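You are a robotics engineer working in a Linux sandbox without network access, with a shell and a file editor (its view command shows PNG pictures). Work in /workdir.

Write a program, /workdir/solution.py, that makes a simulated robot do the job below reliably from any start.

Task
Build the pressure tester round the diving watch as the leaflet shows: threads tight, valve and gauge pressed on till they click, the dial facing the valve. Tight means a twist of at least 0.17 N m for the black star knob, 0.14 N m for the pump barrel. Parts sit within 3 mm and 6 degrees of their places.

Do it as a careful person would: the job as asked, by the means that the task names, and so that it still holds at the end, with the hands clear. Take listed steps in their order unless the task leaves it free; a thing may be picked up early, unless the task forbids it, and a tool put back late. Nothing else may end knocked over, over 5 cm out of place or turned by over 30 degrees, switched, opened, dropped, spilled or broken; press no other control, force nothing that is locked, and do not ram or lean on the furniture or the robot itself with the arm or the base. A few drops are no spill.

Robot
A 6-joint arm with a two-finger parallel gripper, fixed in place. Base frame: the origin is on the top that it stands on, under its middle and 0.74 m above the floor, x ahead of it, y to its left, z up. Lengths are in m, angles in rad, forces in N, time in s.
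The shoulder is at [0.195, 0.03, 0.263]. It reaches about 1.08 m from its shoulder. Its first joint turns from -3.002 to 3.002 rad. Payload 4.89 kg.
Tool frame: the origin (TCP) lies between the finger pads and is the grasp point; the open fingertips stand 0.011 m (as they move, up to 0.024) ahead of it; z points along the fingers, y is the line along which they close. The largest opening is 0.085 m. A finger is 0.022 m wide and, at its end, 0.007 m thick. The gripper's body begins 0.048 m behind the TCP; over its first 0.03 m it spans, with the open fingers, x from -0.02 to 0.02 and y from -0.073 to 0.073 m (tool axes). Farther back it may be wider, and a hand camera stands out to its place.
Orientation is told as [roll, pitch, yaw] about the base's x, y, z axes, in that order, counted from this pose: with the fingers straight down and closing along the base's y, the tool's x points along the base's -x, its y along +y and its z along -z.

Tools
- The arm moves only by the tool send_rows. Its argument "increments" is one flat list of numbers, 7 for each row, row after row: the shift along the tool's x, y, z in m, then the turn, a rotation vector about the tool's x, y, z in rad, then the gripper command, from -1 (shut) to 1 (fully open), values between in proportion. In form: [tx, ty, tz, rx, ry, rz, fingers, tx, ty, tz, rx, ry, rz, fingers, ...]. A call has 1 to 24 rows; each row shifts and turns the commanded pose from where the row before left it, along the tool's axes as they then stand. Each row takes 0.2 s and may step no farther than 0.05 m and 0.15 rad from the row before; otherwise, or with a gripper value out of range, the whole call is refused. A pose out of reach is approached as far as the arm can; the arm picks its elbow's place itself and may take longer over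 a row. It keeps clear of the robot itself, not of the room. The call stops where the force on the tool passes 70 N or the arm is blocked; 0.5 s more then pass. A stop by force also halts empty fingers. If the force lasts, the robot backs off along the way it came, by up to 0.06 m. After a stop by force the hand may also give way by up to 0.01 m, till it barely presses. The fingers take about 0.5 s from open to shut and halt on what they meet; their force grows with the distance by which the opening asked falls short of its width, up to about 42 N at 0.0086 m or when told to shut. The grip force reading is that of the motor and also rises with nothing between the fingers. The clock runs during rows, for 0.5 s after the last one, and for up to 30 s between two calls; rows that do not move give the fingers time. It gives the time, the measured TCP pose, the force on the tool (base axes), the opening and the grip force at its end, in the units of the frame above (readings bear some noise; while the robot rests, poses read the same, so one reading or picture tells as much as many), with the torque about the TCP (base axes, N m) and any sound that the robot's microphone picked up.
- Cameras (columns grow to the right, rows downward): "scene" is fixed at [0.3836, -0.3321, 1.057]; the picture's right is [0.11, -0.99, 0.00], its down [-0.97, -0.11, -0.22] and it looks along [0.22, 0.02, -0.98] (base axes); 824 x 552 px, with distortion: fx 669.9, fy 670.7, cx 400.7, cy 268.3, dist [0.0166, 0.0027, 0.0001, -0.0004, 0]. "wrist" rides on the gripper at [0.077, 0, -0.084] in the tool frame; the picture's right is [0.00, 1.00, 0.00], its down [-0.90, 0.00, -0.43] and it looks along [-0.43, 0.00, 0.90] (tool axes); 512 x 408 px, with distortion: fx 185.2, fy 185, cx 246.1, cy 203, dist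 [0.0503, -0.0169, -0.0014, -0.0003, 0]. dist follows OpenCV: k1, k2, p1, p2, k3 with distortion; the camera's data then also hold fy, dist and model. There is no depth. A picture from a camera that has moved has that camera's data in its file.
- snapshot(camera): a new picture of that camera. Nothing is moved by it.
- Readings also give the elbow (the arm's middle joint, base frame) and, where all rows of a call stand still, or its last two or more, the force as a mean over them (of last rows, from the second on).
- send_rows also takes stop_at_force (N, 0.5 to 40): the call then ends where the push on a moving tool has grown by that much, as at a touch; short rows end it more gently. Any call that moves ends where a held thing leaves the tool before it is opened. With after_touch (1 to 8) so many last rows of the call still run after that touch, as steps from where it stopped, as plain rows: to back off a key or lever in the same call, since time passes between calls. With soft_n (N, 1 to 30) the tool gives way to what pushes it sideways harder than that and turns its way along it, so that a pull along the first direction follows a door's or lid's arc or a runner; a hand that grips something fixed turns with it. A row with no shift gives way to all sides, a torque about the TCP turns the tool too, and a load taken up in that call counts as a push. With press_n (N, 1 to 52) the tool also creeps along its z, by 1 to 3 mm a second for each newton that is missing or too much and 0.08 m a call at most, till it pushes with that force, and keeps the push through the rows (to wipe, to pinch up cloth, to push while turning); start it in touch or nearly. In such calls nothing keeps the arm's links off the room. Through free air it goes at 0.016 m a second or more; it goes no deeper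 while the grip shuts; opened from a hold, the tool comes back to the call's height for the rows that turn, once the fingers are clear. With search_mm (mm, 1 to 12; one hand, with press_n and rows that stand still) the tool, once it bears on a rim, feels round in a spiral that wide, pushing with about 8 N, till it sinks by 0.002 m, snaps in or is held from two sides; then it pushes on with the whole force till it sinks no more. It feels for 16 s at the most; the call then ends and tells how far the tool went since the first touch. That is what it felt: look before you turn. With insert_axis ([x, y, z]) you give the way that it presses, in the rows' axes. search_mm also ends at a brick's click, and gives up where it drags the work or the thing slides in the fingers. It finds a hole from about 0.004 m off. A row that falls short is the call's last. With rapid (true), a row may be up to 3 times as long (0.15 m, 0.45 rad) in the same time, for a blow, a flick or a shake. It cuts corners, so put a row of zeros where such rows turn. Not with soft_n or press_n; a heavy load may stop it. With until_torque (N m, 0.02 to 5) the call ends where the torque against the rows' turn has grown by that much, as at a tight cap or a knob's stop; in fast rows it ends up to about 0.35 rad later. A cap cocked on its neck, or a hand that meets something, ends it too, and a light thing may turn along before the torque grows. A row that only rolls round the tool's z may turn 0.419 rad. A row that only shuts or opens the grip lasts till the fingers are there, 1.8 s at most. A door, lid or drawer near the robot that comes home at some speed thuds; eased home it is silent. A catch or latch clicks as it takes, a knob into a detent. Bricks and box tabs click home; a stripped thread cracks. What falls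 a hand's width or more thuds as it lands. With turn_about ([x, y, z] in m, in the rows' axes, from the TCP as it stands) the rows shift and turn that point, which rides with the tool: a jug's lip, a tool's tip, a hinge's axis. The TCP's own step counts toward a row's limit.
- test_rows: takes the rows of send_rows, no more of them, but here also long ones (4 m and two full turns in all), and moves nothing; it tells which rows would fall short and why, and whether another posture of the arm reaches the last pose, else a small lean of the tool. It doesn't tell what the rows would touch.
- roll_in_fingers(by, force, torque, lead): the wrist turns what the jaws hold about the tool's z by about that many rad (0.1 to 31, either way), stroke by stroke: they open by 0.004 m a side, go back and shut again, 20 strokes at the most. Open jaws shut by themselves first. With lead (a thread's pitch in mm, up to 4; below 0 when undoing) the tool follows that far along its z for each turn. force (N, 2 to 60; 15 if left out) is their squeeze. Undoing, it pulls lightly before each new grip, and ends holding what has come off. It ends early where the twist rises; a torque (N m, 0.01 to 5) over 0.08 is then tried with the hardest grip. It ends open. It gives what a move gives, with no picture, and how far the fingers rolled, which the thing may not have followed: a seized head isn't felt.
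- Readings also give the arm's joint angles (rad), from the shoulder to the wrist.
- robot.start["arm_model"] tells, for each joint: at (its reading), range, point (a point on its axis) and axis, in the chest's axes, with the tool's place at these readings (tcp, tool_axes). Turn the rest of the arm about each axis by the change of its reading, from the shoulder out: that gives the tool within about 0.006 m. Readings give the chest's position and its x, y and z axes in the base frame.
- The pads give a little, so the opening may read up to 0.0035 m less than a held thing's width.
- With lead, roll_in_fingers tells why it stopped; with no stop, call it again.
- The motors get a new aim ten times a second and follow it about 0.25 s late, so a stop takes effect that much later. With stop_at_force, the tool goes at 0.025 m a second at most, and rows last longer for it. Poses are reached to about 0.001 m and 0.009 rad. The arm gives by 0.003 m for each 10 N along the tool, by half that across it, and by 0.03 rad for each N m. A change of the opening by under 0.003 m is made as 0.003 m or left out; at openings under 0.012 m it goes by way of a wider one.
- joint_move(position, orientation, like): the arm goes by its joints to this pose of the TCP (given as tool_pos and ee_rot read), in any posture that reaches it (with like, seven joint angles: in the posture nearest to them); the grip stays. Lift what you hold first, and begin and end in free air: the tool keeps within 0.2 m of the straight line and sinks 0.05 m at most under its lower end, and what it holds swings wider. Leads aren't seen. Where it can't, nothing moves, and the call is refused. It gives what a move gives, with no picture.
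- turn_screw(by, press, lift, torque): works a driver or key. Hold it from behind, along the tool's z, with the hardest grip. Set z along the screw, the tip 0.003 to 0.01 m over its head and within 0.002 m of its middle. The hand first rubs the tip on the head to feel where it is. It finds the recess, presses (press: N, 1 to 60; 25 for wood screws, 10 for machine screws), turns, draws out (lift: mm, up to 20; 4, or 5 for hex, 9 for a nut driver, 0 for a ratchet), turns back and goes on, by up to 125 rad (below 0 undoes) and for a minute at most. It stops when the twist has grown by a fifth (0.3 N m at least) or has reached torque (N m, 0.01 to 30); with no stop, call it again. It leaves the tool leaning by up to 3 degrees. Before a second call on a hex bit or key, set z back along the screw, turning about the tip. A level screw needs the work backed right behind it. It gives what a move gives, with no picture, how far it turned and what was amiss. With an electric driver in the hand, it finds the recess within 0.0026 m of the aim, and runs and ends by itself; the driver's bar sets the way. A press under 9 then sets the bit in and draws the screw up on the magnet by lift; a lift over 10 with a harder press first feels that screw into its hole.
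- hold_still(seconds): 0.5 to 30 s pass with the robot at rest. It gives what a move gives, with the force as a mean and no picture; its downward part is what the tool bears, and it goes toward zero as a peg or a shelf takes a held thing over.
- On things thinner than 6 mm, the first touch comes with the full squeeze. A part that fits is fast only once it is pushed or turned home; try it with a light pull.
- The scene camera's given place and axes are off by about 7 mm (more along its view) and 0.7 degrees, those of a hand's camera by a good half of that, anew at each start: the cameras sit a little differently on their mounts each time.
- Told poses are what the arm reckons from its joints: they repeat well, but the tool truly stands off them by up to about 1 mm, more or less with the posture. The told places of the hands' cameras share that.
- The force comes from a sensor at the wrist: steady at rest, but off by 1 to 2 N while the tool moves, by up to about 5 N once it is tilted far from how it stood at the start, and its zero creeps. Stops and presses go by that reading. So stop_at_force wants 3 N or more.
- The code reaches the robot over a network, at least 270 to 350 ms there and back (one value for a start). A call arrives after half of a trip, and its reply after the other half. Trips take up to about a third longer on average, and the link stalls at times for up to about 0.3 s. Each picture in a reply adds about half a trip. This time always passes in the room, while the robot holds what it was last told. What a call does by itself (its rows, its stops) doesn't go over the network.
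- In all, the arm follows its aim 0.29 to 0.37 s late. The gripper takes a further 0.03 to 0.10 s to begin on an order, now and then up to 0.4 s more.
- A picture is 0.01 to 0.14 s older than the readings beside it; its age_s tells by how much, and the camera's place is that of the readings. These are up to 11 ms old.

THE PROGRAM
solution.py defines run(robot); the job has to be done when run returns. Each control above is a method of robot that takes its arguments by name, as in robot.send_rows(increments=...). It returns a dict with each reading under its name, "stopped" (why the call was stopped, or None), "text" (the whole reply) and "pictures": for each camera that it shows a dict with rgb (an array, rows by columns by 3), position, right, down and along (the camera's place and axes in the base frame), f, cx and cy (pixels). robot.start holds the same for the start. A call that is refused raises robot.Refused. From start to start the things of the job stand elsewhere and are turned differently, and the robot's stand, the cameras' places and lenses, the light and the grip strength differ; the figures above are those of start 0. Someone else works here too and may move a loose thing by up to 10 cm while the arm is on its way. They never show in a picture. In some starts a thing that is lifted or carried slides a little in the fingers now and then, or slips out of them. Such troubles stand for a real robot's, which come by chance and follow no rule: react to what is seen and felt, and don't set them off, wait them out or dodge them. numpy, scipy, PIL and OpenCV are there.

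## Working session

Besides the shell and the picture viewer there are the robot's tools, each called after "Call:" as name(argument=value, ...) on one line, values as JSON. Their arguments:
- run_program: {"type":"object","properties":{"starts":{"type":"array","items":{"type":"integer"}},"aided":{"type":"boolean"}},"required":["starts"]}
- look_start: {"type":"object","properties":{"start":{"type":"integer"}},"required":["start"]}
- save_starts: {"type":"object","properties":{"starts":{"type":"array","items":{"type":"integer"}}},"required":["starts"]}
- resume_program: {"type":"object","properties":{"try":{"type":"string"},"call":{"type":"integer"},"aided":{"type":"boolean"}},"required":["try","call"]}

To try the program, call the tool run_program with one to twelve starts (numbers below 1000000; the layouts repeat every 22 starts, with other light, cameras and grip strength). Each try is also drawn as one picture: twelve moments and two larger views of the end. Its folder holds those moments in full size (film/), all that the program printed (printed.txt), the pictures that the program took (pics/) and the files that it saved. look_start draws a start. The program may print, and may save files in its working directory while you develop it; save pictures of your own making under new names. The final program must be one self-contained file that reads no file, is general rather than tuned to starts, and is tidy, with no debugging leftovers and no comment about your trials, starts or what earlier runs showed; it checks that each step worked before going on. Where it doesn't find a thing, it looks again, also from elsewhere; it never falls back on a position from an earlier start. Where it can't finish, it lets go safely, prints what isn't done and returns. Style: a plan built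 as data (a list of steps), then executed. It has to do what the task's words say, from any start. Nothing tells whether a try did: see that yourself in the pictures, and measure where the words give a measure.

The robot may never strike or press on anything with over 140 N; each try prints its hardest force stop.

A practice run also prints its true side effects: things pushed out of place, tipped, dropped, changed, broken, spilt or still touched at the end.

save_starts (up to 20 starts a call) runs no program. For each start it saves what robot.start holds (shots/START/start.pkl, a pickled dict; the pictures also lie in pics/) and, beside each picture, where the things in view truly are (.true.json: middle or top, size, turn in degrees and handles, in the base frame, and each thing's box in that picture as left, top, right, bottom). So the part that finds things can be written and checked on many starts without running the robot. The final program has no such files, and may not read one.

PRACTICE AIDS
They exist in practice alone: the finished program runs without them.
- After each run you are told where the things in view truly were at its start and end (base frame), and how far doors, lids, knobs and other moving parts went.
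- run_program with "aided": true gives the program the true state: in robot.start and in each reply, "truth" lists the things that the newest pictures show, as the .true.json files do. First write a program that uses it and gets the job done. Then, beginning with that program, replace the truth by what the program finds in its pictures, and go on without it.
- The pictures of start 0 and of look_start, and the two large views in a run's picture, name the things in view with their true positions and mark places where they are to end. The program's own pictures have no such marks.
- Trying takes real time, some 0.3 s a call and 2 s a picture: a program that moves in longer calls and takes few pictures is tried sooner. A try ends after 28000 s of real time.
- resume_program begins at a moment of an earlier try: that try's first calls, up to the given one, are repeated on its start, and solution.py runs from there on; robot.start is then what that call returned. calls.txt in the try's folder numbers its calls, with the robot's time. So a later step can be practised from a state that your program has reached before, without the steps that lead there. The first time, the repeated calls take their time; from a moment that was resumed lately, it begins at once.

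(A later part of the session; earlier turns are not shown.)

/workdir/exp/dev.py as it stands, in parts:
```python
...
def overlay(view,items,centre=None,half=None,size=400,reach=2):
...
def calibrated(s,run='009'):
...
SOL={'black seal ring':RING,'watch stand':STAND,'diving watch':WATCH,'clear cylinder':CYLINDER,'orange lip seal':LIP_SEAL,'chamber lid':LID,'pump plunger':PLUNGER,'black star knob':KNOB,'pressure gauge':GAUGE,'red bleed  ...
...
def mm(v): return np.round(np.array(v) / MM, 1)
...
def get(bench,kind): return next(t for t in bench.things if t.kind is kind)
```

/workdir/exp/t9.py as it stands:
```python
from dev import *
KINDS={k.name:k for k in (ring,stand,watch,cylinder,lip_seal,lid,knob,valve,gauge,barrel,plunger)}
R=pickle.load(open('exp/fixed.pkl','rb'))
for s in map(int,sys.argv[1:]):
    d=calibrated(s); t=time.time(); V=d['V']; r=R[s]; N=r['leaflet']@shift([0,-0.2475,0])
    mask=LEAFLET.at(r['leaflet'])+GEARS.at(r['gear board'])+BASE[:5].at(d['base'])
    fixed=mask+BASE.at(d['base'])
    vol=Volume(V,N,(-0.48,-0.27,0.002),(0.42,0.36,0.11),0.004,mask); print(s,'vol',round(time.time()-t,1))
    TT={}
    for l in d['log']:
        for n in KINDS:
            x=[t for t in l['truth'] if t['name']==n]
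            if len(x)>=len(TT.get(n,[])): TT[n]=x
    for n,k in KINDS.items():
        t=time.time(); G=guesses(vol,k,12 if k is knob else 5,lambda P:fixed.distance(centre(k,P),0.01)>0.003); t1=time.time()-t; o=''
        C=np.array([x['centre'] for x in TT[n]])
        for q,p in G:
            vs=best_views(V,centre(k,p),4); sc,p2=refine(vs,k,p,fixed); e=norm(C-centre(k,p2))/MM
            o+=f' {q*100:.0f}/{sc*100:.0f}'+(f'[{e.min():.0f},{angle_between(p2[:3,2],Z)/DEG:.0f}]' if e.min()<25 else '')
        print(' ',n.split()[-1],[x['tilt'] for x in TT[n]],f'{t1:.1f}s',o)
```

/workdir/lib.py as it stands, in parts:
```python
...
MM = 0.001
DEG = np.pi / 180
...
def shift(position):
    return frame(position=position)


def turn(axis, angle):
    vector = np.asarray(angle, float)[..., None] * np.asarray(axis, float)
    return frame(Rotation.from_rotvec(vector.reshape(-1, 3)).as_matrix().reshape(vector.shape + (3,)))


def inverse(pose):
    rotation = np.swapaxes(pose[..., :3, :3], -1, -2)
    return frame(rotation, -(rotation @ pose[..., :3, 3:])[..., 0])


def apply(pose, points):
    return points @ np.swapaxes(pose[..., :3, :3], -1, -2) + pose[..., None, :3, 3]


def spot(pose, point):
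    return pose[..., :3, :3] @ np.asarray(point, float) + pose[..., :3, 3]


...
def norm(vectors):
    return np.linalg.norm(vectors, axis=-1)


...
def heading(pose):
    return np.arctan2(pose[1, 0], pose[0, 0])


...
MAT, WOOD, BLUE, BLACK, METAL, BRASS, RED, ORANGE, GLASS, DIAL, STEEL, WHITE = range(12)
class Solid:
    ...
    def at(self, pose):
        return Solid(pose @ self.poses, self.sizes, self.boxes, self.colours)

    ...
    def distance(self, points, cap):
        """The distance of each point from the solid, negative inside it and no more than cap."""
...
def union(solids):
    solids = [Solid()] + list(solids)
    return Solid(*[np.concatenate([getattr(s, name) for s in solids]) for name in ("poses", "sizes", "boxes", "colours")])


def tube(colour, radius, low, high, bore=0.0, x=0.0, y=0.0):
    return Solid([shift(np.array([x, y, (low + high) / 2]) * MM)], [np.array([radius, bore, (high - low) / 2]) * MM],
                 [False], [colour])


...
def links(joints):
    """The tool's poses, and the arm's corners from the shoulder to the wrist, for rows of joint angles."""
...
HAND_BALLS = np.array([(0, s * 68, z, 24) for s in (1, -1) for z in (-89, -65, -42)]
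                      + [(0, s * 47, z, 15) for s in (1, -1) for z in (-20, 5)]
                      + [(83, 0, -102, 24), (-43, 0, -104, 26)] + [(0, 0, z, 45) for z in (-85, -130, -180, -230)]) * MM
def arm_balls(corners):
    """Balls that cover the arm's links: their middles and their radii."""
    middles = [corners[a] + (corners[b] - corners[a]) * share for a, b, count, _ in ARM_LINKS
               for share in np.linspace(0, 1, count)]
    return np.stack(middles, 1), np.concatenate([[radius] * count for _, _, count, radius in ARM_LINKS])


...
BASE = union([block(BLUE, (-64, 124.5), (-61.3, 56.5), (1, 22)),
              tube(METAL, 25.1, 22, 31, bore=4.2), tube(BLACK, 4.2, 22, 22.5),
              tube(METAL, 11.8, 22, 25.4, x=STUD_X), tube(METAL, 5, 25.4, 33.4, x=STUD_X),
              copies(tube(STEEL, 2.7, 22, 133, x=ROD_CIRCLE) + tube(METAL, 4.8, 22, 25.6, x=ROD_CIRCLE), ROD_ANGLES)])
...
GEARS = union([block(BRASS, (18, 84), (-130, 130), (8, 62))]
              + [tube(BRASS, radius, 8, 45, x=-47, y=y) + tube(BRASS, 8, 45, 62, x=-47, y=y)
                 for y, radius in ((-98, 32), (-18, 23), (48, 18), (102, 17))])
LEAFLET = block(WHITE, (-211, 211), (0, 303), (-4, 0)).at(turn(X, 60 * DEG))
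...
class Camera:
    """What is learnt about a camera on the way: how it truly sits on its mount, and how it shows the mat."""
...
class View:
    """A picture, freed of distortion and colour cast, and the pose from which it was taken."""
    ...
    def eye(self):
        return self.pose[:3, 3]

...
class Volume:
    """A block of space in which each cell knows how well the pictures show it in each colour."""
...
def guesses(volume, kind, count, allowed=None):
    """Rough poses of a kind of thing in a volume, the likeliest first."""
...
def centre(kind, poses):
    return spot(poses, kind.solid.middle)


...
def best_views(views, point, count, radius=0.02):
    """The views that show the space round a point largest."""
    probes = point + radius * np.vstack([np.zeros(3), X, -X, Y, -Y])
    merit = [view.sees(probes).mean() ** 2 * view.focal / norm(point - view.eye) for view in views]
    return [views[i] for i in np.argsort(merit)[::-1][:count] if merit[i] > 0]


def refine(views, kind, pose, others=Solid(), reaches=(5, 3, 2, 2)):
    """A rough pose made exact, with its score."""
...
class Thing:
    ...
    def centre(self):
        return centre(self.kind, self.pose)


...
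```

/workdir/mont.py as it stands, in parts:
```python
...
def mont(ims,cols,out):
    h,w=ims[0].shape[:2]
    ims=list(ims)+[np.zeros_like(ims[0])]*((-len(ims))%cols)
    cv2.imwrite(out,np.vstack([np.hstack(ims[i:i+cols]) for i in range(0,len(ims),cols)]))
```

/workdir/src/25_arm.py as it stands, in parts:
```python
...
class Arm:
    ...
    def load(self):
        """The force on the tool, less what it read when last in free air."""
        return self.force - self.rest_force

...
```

View /workdir/start0/pics/000_scene.png

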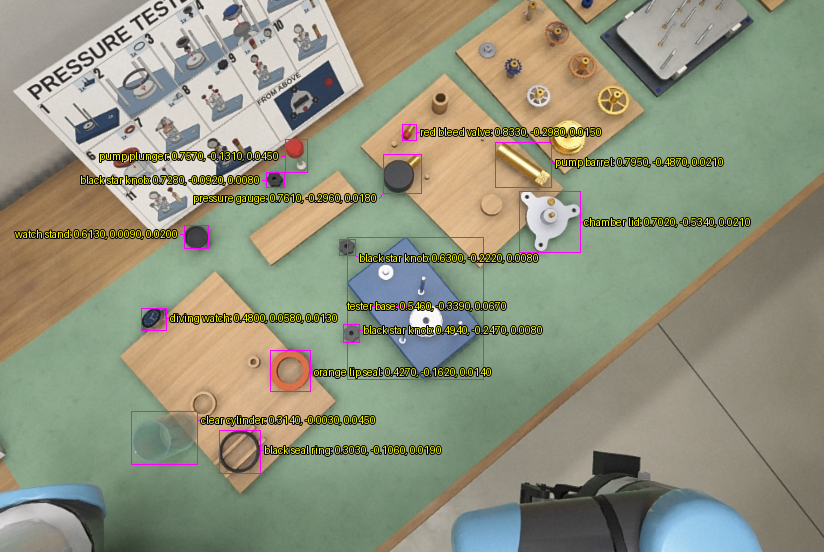

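```bash
cd /workdir && cat exp/t10.py exp/t8.py; cat mont.py; python3 - <<'E'
import json,glob
t=json.load(open(glob.glob('shots/0/pics/*scene.true.json')[0]))
print(type(t), (t[0] if isinstance(t,list) else list(t.items())[:2]))
E
timeout 550 python3 exp/t9.py 0 8
```

```text
from bundle import *
C=[];R={};CB={}
for s in range(11):
    d=calibrated(s); t=time.time(); V=d['V']; B=d['B']
    vol=Volume(V,shift(B[:3,3]),(-0.7,-0.7,0.006),(0.7,0.7,0.1),0.012)
    w=vol.places(WOOD)-B[:3,3]; back=unit(w[norm(w)<0.3].mean(0)); print((B[:3,:3].T@back).round(2),end=' ')
    G=guesses(vol,leaflet,3,lambda P:(P[:,:3,1]@back>0.2)&(abs(spot(inverse(P),B[:3,3])[:,1]+0.29)<0.09)&(abs(spot(inverse(P),B[:3,3])[:,0])<0.13))
    o=f'{s} {time.time()-t:.1f}'; best=[]
    for q,p in G:
        sc,p2=refine(V,leaflet,p,reaches=(12,8,5,3,2)); r=inverse(B)@p2; o+=f' | {q:.2f} {sc:.2f} {r[:2,3]/MM} {heading(r)/DEG:.1f}'; best.append((sc,p2))
    L=max(best,key=lambda x:x[0])[1]; print(o); C.append(dict(views=V,pose=L,known=spread_of((15,15,.3),(.05,.05,3))))
    N=L@shift([0,-0.2475,0]); vol=Volume(V,N,(-0.56,-0.3,0.008),(0.66,0.33,0.008),0.008); o='   '; R[s]=dict(leaflet=L)
    for k,(x,y) in ((seal_board,(-224,68)),(pump_board,(224,68)),(knob_board,(0,133)),(gear_board,(465,68))):
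        def ok(P):
            r=inverse(N)@P; return (norm(r[:,:2,3]-np.array([x,y])*MM)<0.13)&(r[:,0,0]>0.7)
        G=guesses(vol,k,3,ok); best=[refine(V,k,p,reaches=(8,5,3,2)) for q,p in G]
        if not best: o+=' | none'; continue
        sc,p2=max(best,key=lambda x:x[0]); r=inverse(N)@p2; o+=f' | {G[0][0]:.2f} {sc:.2f} {(r[:2,3]/MM).round()} {heading(r)/DEG:.1f}'; R[s][k.name]=p2; CB.setdefault(k.name,[]).append(dict(views=V,pose=p2,known=spread_of((15,15,.3),(.05,.05,3))))
    print(o,round(time.time()-t,1))
pickle.dump(R,open('exp/fixed.pkl','wb'))

from dev import *
ims=[]
pal=np.array([(0,120,0),(60,110,160),(255,0,0),(40,40,40),(180,180,180),(0,220,255),(0,0,255),(0,128,255),(255,255,0),(255,0,160),(120,120,120),(255,255,255)],float)
for s,k in ((1,11),(2,12),(4,12),(7,11),(6,10),(0,-1)):
    d=load(f'runs/009_start{s}/data.pkl'); v=d['log'][k]['view']
    t=time.time(); L=likeness_table()[shade_index(v.image)].astype(float)/100-1; print(time.time()-t)
    L[...,STEEL]-=0.5; L[...,DIAL]-=.1
    ims.append((pal[L.argmax(-1)]*np.clip(L.max(-1),0,1)[...,None]).astype(np.uint8)[:330,:512])
mont(ims,3,'v/a.png')
import cv2,numpy as np,glob,sys
def mont(ims,cols,out):
    h,w=ims[0].shape[:2]
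    ims=list(ims)+[np.zeros_like(ims[0])]*((-len(ims))%cols)
    cv2.imwrite(out,np.vstack([np.hstack(ims[i:i+cols]) for i in range(0,len(ims),cols)]))
<class 'dict'> [('time_s', 0.0), ('things', [{'name': 'tester base', 'centre': [0.546, -0.339, 0.067], 'size': [0.19, 0.12, 0.133], 'yaw': 45.0, 'tilt': 0, 'foot_top_z': [0.0, 0.133], 'box': [347, 237, 483, 379]}, {'name': 'black seal ring', 'centre': [0.303, -0.106, 0.019], 'size': [0.061, 0.059, 0.005], 'yaw': -40.0, 'tilt': 0, 'foot_top_z': [0.016, 0.021], 'box': [219, 430, 260, 473]}, {'name': 'watch stand', 'centre': [0.613, 0.009, 0.02], 'size': [0.037, 0.037, 0.039], 'yaw': 136.0, 'tilt': 0, 'foot_top_z': [0.0, 0.039], 'box': [184, 225, 208, 248]}, {'name': 'diving watch', 'centre': [0.48, 0.058, 0.013], 'size': [0.041, 0.037, 0.013], 'yaw': 119.0, 'tilt': 29, 'foot_top_z': [-0.005, 0.031], 'box': [141, 308, 166, 330]}, {'name': 'clear cylinder', 'centre': [0.314, -0.003, 0.045], 'size': [0.06, 0.058, 0.08], 'yaw': -163.0, 'tilt': 12, 'foot_top_z': [-0.002, 0.093], 'box': [131, 411, 197, 464]}, {'name': 'orange lip seal', 'centre': [0.427, -0.162, 0.014], 'size': [0.061, 0.059, 0.012], 'yaw': 136.0, 'tilt': 0, 'foot_top_z': [0.008, 0.02], 'box': [270, 350, 310, 391]}, {'name': 'chamber lid', 'centre': [0.702, -0.534, 0.021], 'size': [0.1, 0.09, 0.034], 'yaw': 82.0, 'tilt': 9, 'foot_top_z': [-0.006, 0.049], 'box': [519, 191, 580, 252]}, {'name': 'pump plunger', 'centre': [0.757, -0.131, 0.045], 'size': [0.028, 0.028, 0.09], 'yaw': -133.0, 'tilt': 0, 'foot_top_z': [0.0, 0.09], 'box': [285, 139, 307, 172]}, {'name': 'black star knob', 'centre': [0.728, -0.092, 0.008], 'size': [0.025, 0.025, 0.016], 'yaw': 130.0, 'tilt': 0, 'foot_top_z': [0.0, 0.016], 'box': [266, 172, 284, 187]}, {'name': 'black star knob', 'centre':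 [0.63, -0.222, 0.008], 'size': [0.025, 0.025, 0.016], 'yaw': -35.0, 'tilt': 0, 'foot_top_z': [0.0, 0.016], 'box': [339, 239, 355, 255]}, {'name': 'black star knob', 'centre': [0.494, -0.247, 0.008], 'size': [0.025, 0.025, 0.016], 'yaw': -135.0, 'tilt': 0, 'foot_top_z': [0.0, 0.016], 'box': [343, 324, 359, 342]}, {'name': 'pressure gauge', 'centre': [0.761, -0.296, 0.018], 'size': [0.05, 0.02, 0.069], 'yaw': -129.0, 'tilt': 90, 'foot_top_z': [0.008, 0.028], 'box': [383, 154, 421, 193]}, {'name': 'red bleed valve', 'centre': [0.833, -0.298, 0.015], 'size': [0.014, 0.014, 0.025], 'yaw': 51.0, 'tilt': 87, 'foot_top_z': [0.006, 0.024], 'box': [402, 124, 416, 140]}, {'name': 'pump barrel', 'centre': [0.795, -0.487, 0.021], 'size': [0.026, 0.025, 0.092], 'yaw': -31.0, 'tilt': 90, 'foot_top_z': [0.008, 0.033], 'box': [495, 142, 551, 187]}])]
0 vol 0.4
  ring [0] 0.3s  59/76[2,1] 37/25 35/13 35/18 35/25
  stand [0] 0.9s  76/69[1,0] 70/36 68/40 65/39 64/37
  watch [29] 2.1s  71/36 71/36 69/36 69/34 68/35
  cylinder [12] 0.3s  61/63[1,12] 54/25[8,77] 50/33[6,87] 49/34[10,7] 48/24[21,91]
  seal [0] 0.2s  75/81[1,0] 74/67[4,176] 52/82[1,0] 47/81[1,0] 43/82[1,0]
  lid [9] 0.6s  70/56[20,9] 68/64[1,9] 66/60[19,9] 65/59[21,9] 53/20[9,15]
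  knob [0, 0, 0] 1.2s  81/79[1,5] 80/78[1,8] 76/68[1,6] 76/72[1,20] 75/74[1,11] 75/77[1,9] 74/79[1,4] 72/79[1,11] 71/67[1,5] 70/64[1,4] 68/72[1,20] 66/37
  valve [87] 0.4s  56/61[1,89] 51/31 48/33 46/35 46/23
  gauge [90] 1.3s  74/76[1,91] 64/76[1,91] 62/57[16,89] 62/59[9,91] 59/62[4,91]
  barrel [90] 0.1s  66/72[1,91] 60/73[1,90] 57/31[5,95] 51/51[15,87] 47/46[15,79]
  plunger [0] 0.2s  51/14 44/13 39/10 29/0 28/6
8 vol 0.5
  ring [0] 0.3s  59/82[2,2] 39/22 38/82[2,2] 38/17 37/28
  stand [0] 0.8s  80/74[1,1] 60/74[1,1] 58/66[3,8] 58/29 58/62[6,17]
  watch [18] 1.5s  61/36 59/36 58/38 57/36 56/38
  cylinder [0] 0.2s  44/27[6,71] 43/23[7,77] 42/25[16,79] 39/52[2,1] 37/17[14,78]
  seal [0] 0.1s  76/84[1,0] 73/71[4,178] 69/83[1,0] 57/68[3,175] 48/70[4,178]
  lid [9] 0.6s  65/59[20,9] 64/55[20,9] 64/60[3,16] 55/63[3,9] 50/33[13,12]
  knob [48, 90, 0] 1.0s  83/84[1,1] 75/83[1,5] 74/84[2,3] 71/75[2,17] 70/76[2,44] 67/77[2,47] 64/70[2,33] 63/74[3,53] 62/62[2,14] 61/71[2,54] 60/61[2,36] 60/50[3,21]
  valve [87] 0.3s  67/78[1,87] 58/78[1,88] 52/33 48/24 48/33
  gauge [0] 0.9s  48/65[2,1] 48/26 47/19 45/33 45/25
  barrel [88] 0.1s  70/83[1,88] 70/78[1,94] 60/78[1,94] 57/83[1,88] 55/67[7,93]
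  plunger [0] 0.1s  58/51[3,0] 29/9 27/5 26/30[7,3] 23/-2
```

```bash
cd /workdir && cat > exp/t20.py <<'E'
from dev import *
R=pickle.load(open('exp/fixed.pkl','rb')); ims=[]
for s,k in ((0,watch),(8,watch),(0,plunger)):
    d=calibrated(s); V=d['V']; r=R[s]; N=r['leaflet']@shift([0,-0.2475,0])
    mask=LEAFLET.at(r['leaflet'])+GEARS.at(r['gear board'])+BASE[:5].at(d['base'])
    fixed=mask+BASE.at(d['base'])
    vol=Volume(V,N,(-0.48,-0.27,0.002),(0.42,0.36,0.11),0.004,mask)
    G=guesses(vol,k,3,lambda P:fixed.distance(centre(k,P),0.01)>0.003)
    c=np.array(d['T'][k.name]['centre'])
    print(s,mm(spot(inverse(N),c)),[mm(spot(inverse(N),centre(k,p))) for q,p in G])
    for v in best_views(V,c,3): ims.append(overlay(v,[],c,0.06,260))
    for q,p in G[:2]: ims.append(overlay(best_views(V,centre(k,p),1)[0],[(k.solid,p)],centre(k,p),0.06,260))
mont(ims,5,'v/a.png')
E
rm -f v/a.png; python3 exp/t20.py
```

```text
0 [-287.7  138.    11. ] [array([152. ,  82. ,  18.4]), array([148. ,  82. ,  17.4]), array([152. ,  82. ,  18.2])]
8 [-329.8  151.8    7.6] [array([340. , -58. ,   9.8]), array([320. , -46. ,  17.8]), array([344. , -26. ,   9.8])]
0 [ 42.1 199.   42.5] [array([-164. ,  202. ,   50.8]), array([-176. ,  210. ,   42.8]), array([-156. ,  190. ,   50.8])]
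```

View /workdir/v/a.png

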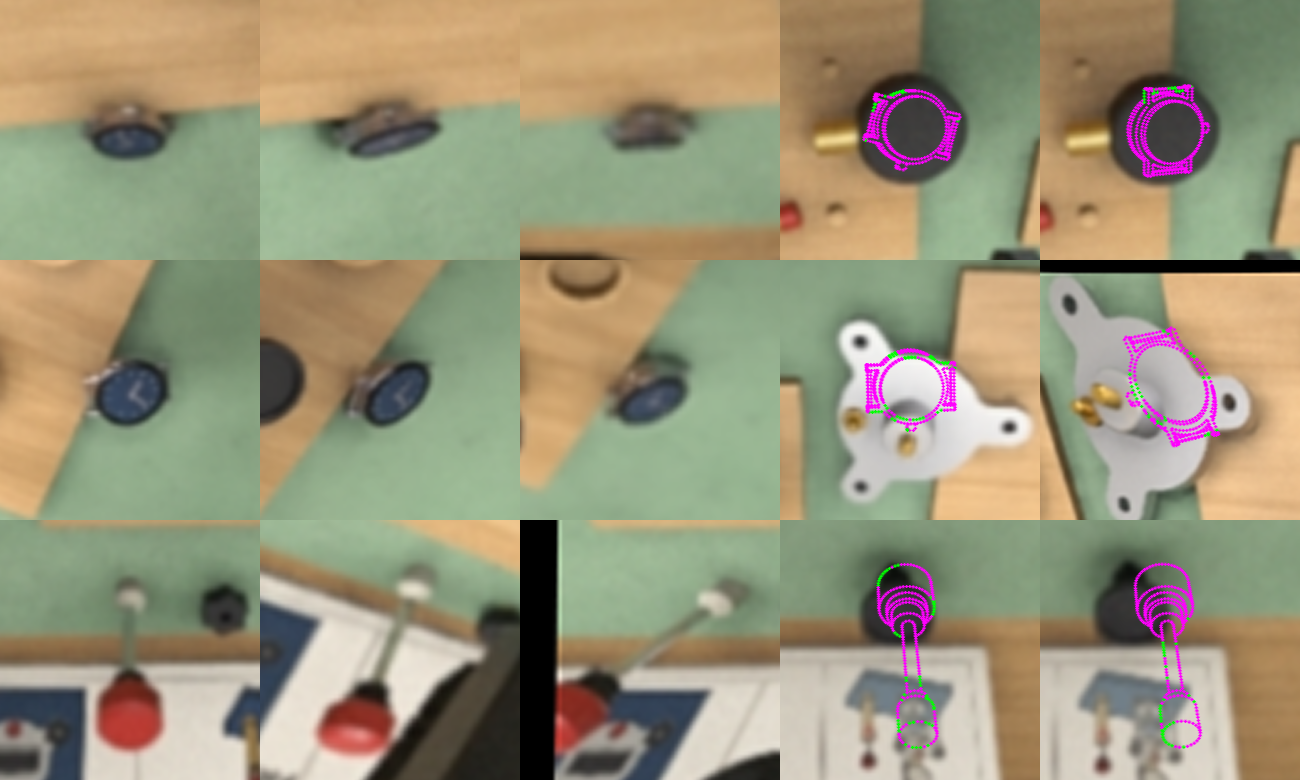

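```bash
cd /workdir && cat > exp/t21.py <<'E'
from dev import *
import json
def arm_solid(joints):
    pose,corners=links(joints); mid,rad=arm_balls(corners)
    mid=np.vstack([mid[0],apply(pose[0],HAND_BALLS[:,:3])]); rad=np.append(rad,HAND_BALLS[:,3])
    return union(tube(BLACK,r,-r*.8,r*.8).at(shift(m)) for m,r in zip(mid,rad/MM))
for s in range(40):
    st0=pickle.load(open(f'shots/{s}/start.pkl','rb')); T={t['name']:t for t in json.load(open(glob.glob(f'shots/{s}/pics/*scene.true.json')[0]))['things']}
    t=time.time(); v=View(st0['pictures']['scene'],Camera())
    A=arm_solid(np.delete(st0['joint angles'],2))
    vol=Volume([v],np.eye(4),(-0.3,-1.2,0.002),(1.3,0.9,0.04),0.008,A)
    G=guesses(vol,base,4); o=''
    b=T.get('tester base'); B=shift(np.array(b['centre'])*[1,1,0])@turn(Z,b['yaw']*DEG)@shift([-0.0303,0.0024,0]) if b else np.eye(4)
    for q,p in G:
        sc,p2=refine([v],base,p,A); r=inverse(B)@p2; o+=f' | {q:.2f} {sc:.2f} {norm(r[:2,3])/MM:.0f} {heading(r)/DEG:.0f}'
    l=T.get('pressure tester leaflet')
    print(s,f'{time.time()-t:.1f}',round(st0['tool_pos'][2],2),round(norm(B[:2,3]-np.array(st0['tool_pos'][:2])),2),o,l and l['box'], len([n for n in T if n in SOL]))
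E
python3 exp/t21.py
```

```text
0 0.3 0.3 0.27  | 0.82 0.63 12 1 | 0.46 0.37 73 -180 | 0.43 0.28 12 -42 | 0.40 0.17 28 36 None 11
1 0.2 0.35 0.12  | 0.65 0.77 7 0 | 0.40 0.26 8 -43 | 0.39 0.45 57 -180 | 0.37 0.15 22 36 [413, -18, 692, 233] 11
2 0.2 0.32 0.49  | 0.76 0.66 9 0 | 0.42 0.38 62 -180 | 0.41 0.22 10 30 | 0.38 0.26 9 -43 None 11
3 0.2 0.35 0.47  | 0.78 0.73 20 0 | 0.45 0.25 20 -37 | 0.44 0.14 395 -92 | 0.41 0.44 43 180 None 11
4 0.2 0.29 0.2  | 0.85 0.71 11 0 | 0.44 0.02 409 -136 | 0.43 0.25 11 -39 | 0.43 0.44 50 -180 None 11
5 0.4 0.35 0.38  | 0.63 0.77 10 0 | 0.37 0.27 10 -42 | 0.36 0.19 20 34 | 0.35 0.16 699 -38 [387, 68, 616, 301] 11
6 0.2 0.25 0.12  | 0.75 0.64 24 -0 | 0.42 0.36 38 179 | 0.42 0.19 90 179 | 0.39 0.20 33 33 None 11
7 0.2 0.34 0.4  | 0.72 0.75 23 -0 | 0.45 0.48 37 180 | 0.39 0.27 89 179 | 0.38 0.11 729 -28 [379, -17, 743, 233] 11
8 0.2 0.25 0.31  | 0.70 0.76 25 0 | 0.39 0.21 42 30 | 0.39 0.47 66 -180 | 0.34 0.27 25 -46 None 11
9 0.3 0.34 0.53  | 0.67 0.74 31 -0 | 0.43 0.16 732 166 | 0.42 0.13 740 -175 | 0.41 0.27 31 -38 None 11
10 0.2 0.29 0.28  | 0.71 0.75 6 -0 | 0.44 0.25 6 -35 | 0.44 0.43 62 180 | 0.37 0.17 30 34 [291, -17, 583, 152] 11
11 0.2 0.33 0.31  | 0.72 0.72 10 -0 | 0.47 0.27 10 -43 | 0.43 0.42 50 180 | 0.41 0.20 16 30 [168, -17, 488, 215] 11
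12 0.2 0.33 0.34  | 0.79 0.74 20 0 | 0.42 0.26 19 -40 | 0.42 0.41 66 -180 | 0.41 0.08 380 -90 [236, -16, 551, 154] 11
13 0.2 0.32 0.39  | 0.70 0.76 3 0 | 0.41 0.45 57 -180 | 0.40 0.27 2 -33 | 0.33 0.28 40 0 None 11
14 0.3 0.32 0.14  | 0.67 0.62 17 1 | 0.43 0.32 41 -180 | 0.41 0.12 1054 -121 | 0.41 0.06 392 -143 None 11
15 0.2 0.33 0.5  | 0.78 0.77 12 0 | 0.50 0.49 72 180 | 0.43 0.25 11 -37 | 0.40 0.28 30 -0 None 11
16 0.2 0.32 0.33  | 0.87 0.69 7 1 | 0.46 0.38 63 -179 | 0.43 0.26 7 -36 | 0.40 0.08 398 -89 [284, -16, 603, 171] 11
17 0.2 0.32 0.29  | 0.85 0.76 7 0 | 0.45 0.44 66 -180 | 0.44 0.29 7 -36 | 0.36 0.27 6 -180 None 11
18 0.2 0.3 0.4  | 0.77 0.55 5 1 | 0.42 0.26 60 179 | 0.39 0.16 26 43 | 0.38 0.26 6 -42 [162, -17, 431, 216] 11
19 0.2 0.29 0.15  | 0.76 0.74 12 1 | 0.38 0.44 48 -180 | 0.37 0.26 13 -40 | 0.34 0.26 103 -180 None 11
20 0.5 0.3 0.13  | 0.62 0.70 22 0 | 0.41 0.07 847 -93 | 0.41 0.20 52 14 | 0.39 0.03 900 -92 [524, 80, 829, 435] 11
21 0.5 0.29 0.37  | 0.68 0.70 20 0 | 0.42 0.21 23 -37 | 0.41 0.27 43 -179 | 0.39 0.13 342 4 [86, 74, 347, 353] 11
22 0.2 0.3 0.36  | 0.80 0.74 12 0 | 0.44 0.45 48 -180 | 0.42 0.30 11 -34 | 0.38 0.18 25 36 None 11
23 0.2 0.35 0.04  | 0.62 0.73 13 0 | 0.38 0.19 76 -61 | 0.36 0.27 14 -43 | 0.33 0.10 766 164 None 11
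24 0.2 0.25 0.34  | 0.76 0.73 17 -0 | 0.43 0.44 50 180 | 0.41 0.27 49 0 | 0.40 0.19 6 28 None 11
25 0.2 0.25 0.27  | 0.72 0.77 10 1 | 0.42 0.27 10 -38 | 0.40 0.47 50 -179 | 0.34 0.17 19 36 None 11
26 0.2 0.26 0.34  | 0.81 0.75 18 -0 | 0.43 0.46 47 179 | 0.42 0.17 10 37 | 0.42 0.25 18 -38 [97, -17, 420, 247] 11
27 0.2 0.43 0.57  | 0.74 0.78 12 -0 | 0.44 0.27 12 -37 | 0.43 0.49 51 180 | 0.35 0.16 30 37 None 11
28 0.2 0.34 0.26  | 0.79 0.70 22 -1 | 0.43 0.39 83 179 | 0.42 0.20 30 32 | 0.41 0.28 22 -46 [346, -17, 663, 223] 11
29 0.2 0.32 0.12  | 0.77 0.72 6 -1 | 0.42 0.27 6 -35 | 0.38 0.41 57 179 | 0.33 0.18 927 -9 None 11
30 0.2 0.25 0.33  | 0.75 0.74 5 0 | 0.45 0.24 7 25 | 0.40 0.47 64 -180 | 0.40 0.09 396 24 None 11
31 0.2 0.3 0.45  | 0.74 0.73 18 1 | 0.40 0.44 71 -180 | 0.40 0.28 18 -36 | 0.40 0.07 685 -38 None 11
32 0.3 0.31 0.17  | 0.59 0.67 11 0 | 0.43 0.07 665 -15 | 0.42 0.08 289 26 | 0.40 0.03 401 -141 None 11
33 0.2 0.28 0.25  | 0.81 0.71 9 -0 | 0.46 0.25 8 -37 | 0.46 0.44 58 180 | 0.39 0.16 15 38 [284, -16, 616, 192] 11
34 0.2 0.27 0.11  | 0.73 0.67 12 1 | 0.41 0.40 54 -179 | 0.40 0.26 12 -39 | 0.38 0.17 5 37 None 11
35 0.2 0.32 0.04  | 0.62 0.81 11 0 | 0.37 0.20 11 32 | 0.36 0.28 11 -43 | 0.30 0.10 111 -137 [187, -17, 442, 136] 11
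36 0.3 0.34 0.05  | 0.57 0.61 17 0 | 0.41 0.12 680 -23 | 0.39 0.04 411 -143 | 0.39 0.06 904 -88 None 11
37 0.2 0.34 0.29  | 0.72 0.78 18 -0 | 0.44 0.26 19 -37 | 0.43 0.50 51 180 | 0.39 0.18 25 35 None 11
38 0.2 0.28 0.17  | 0.85 0.66 7 1 | 0.44 0.40 66 -179 | 0.43 0.27 7 -37 | 0.41 0.17 20 37 [321, -17, 655, 154] 11
39 0.2 0.24 0.13  | 0.59 0.60 24 0 | 0.34 0.24 33 38 | 0.33 0.11 418 -86 | 0.31 0.22 69 91 None 11
```

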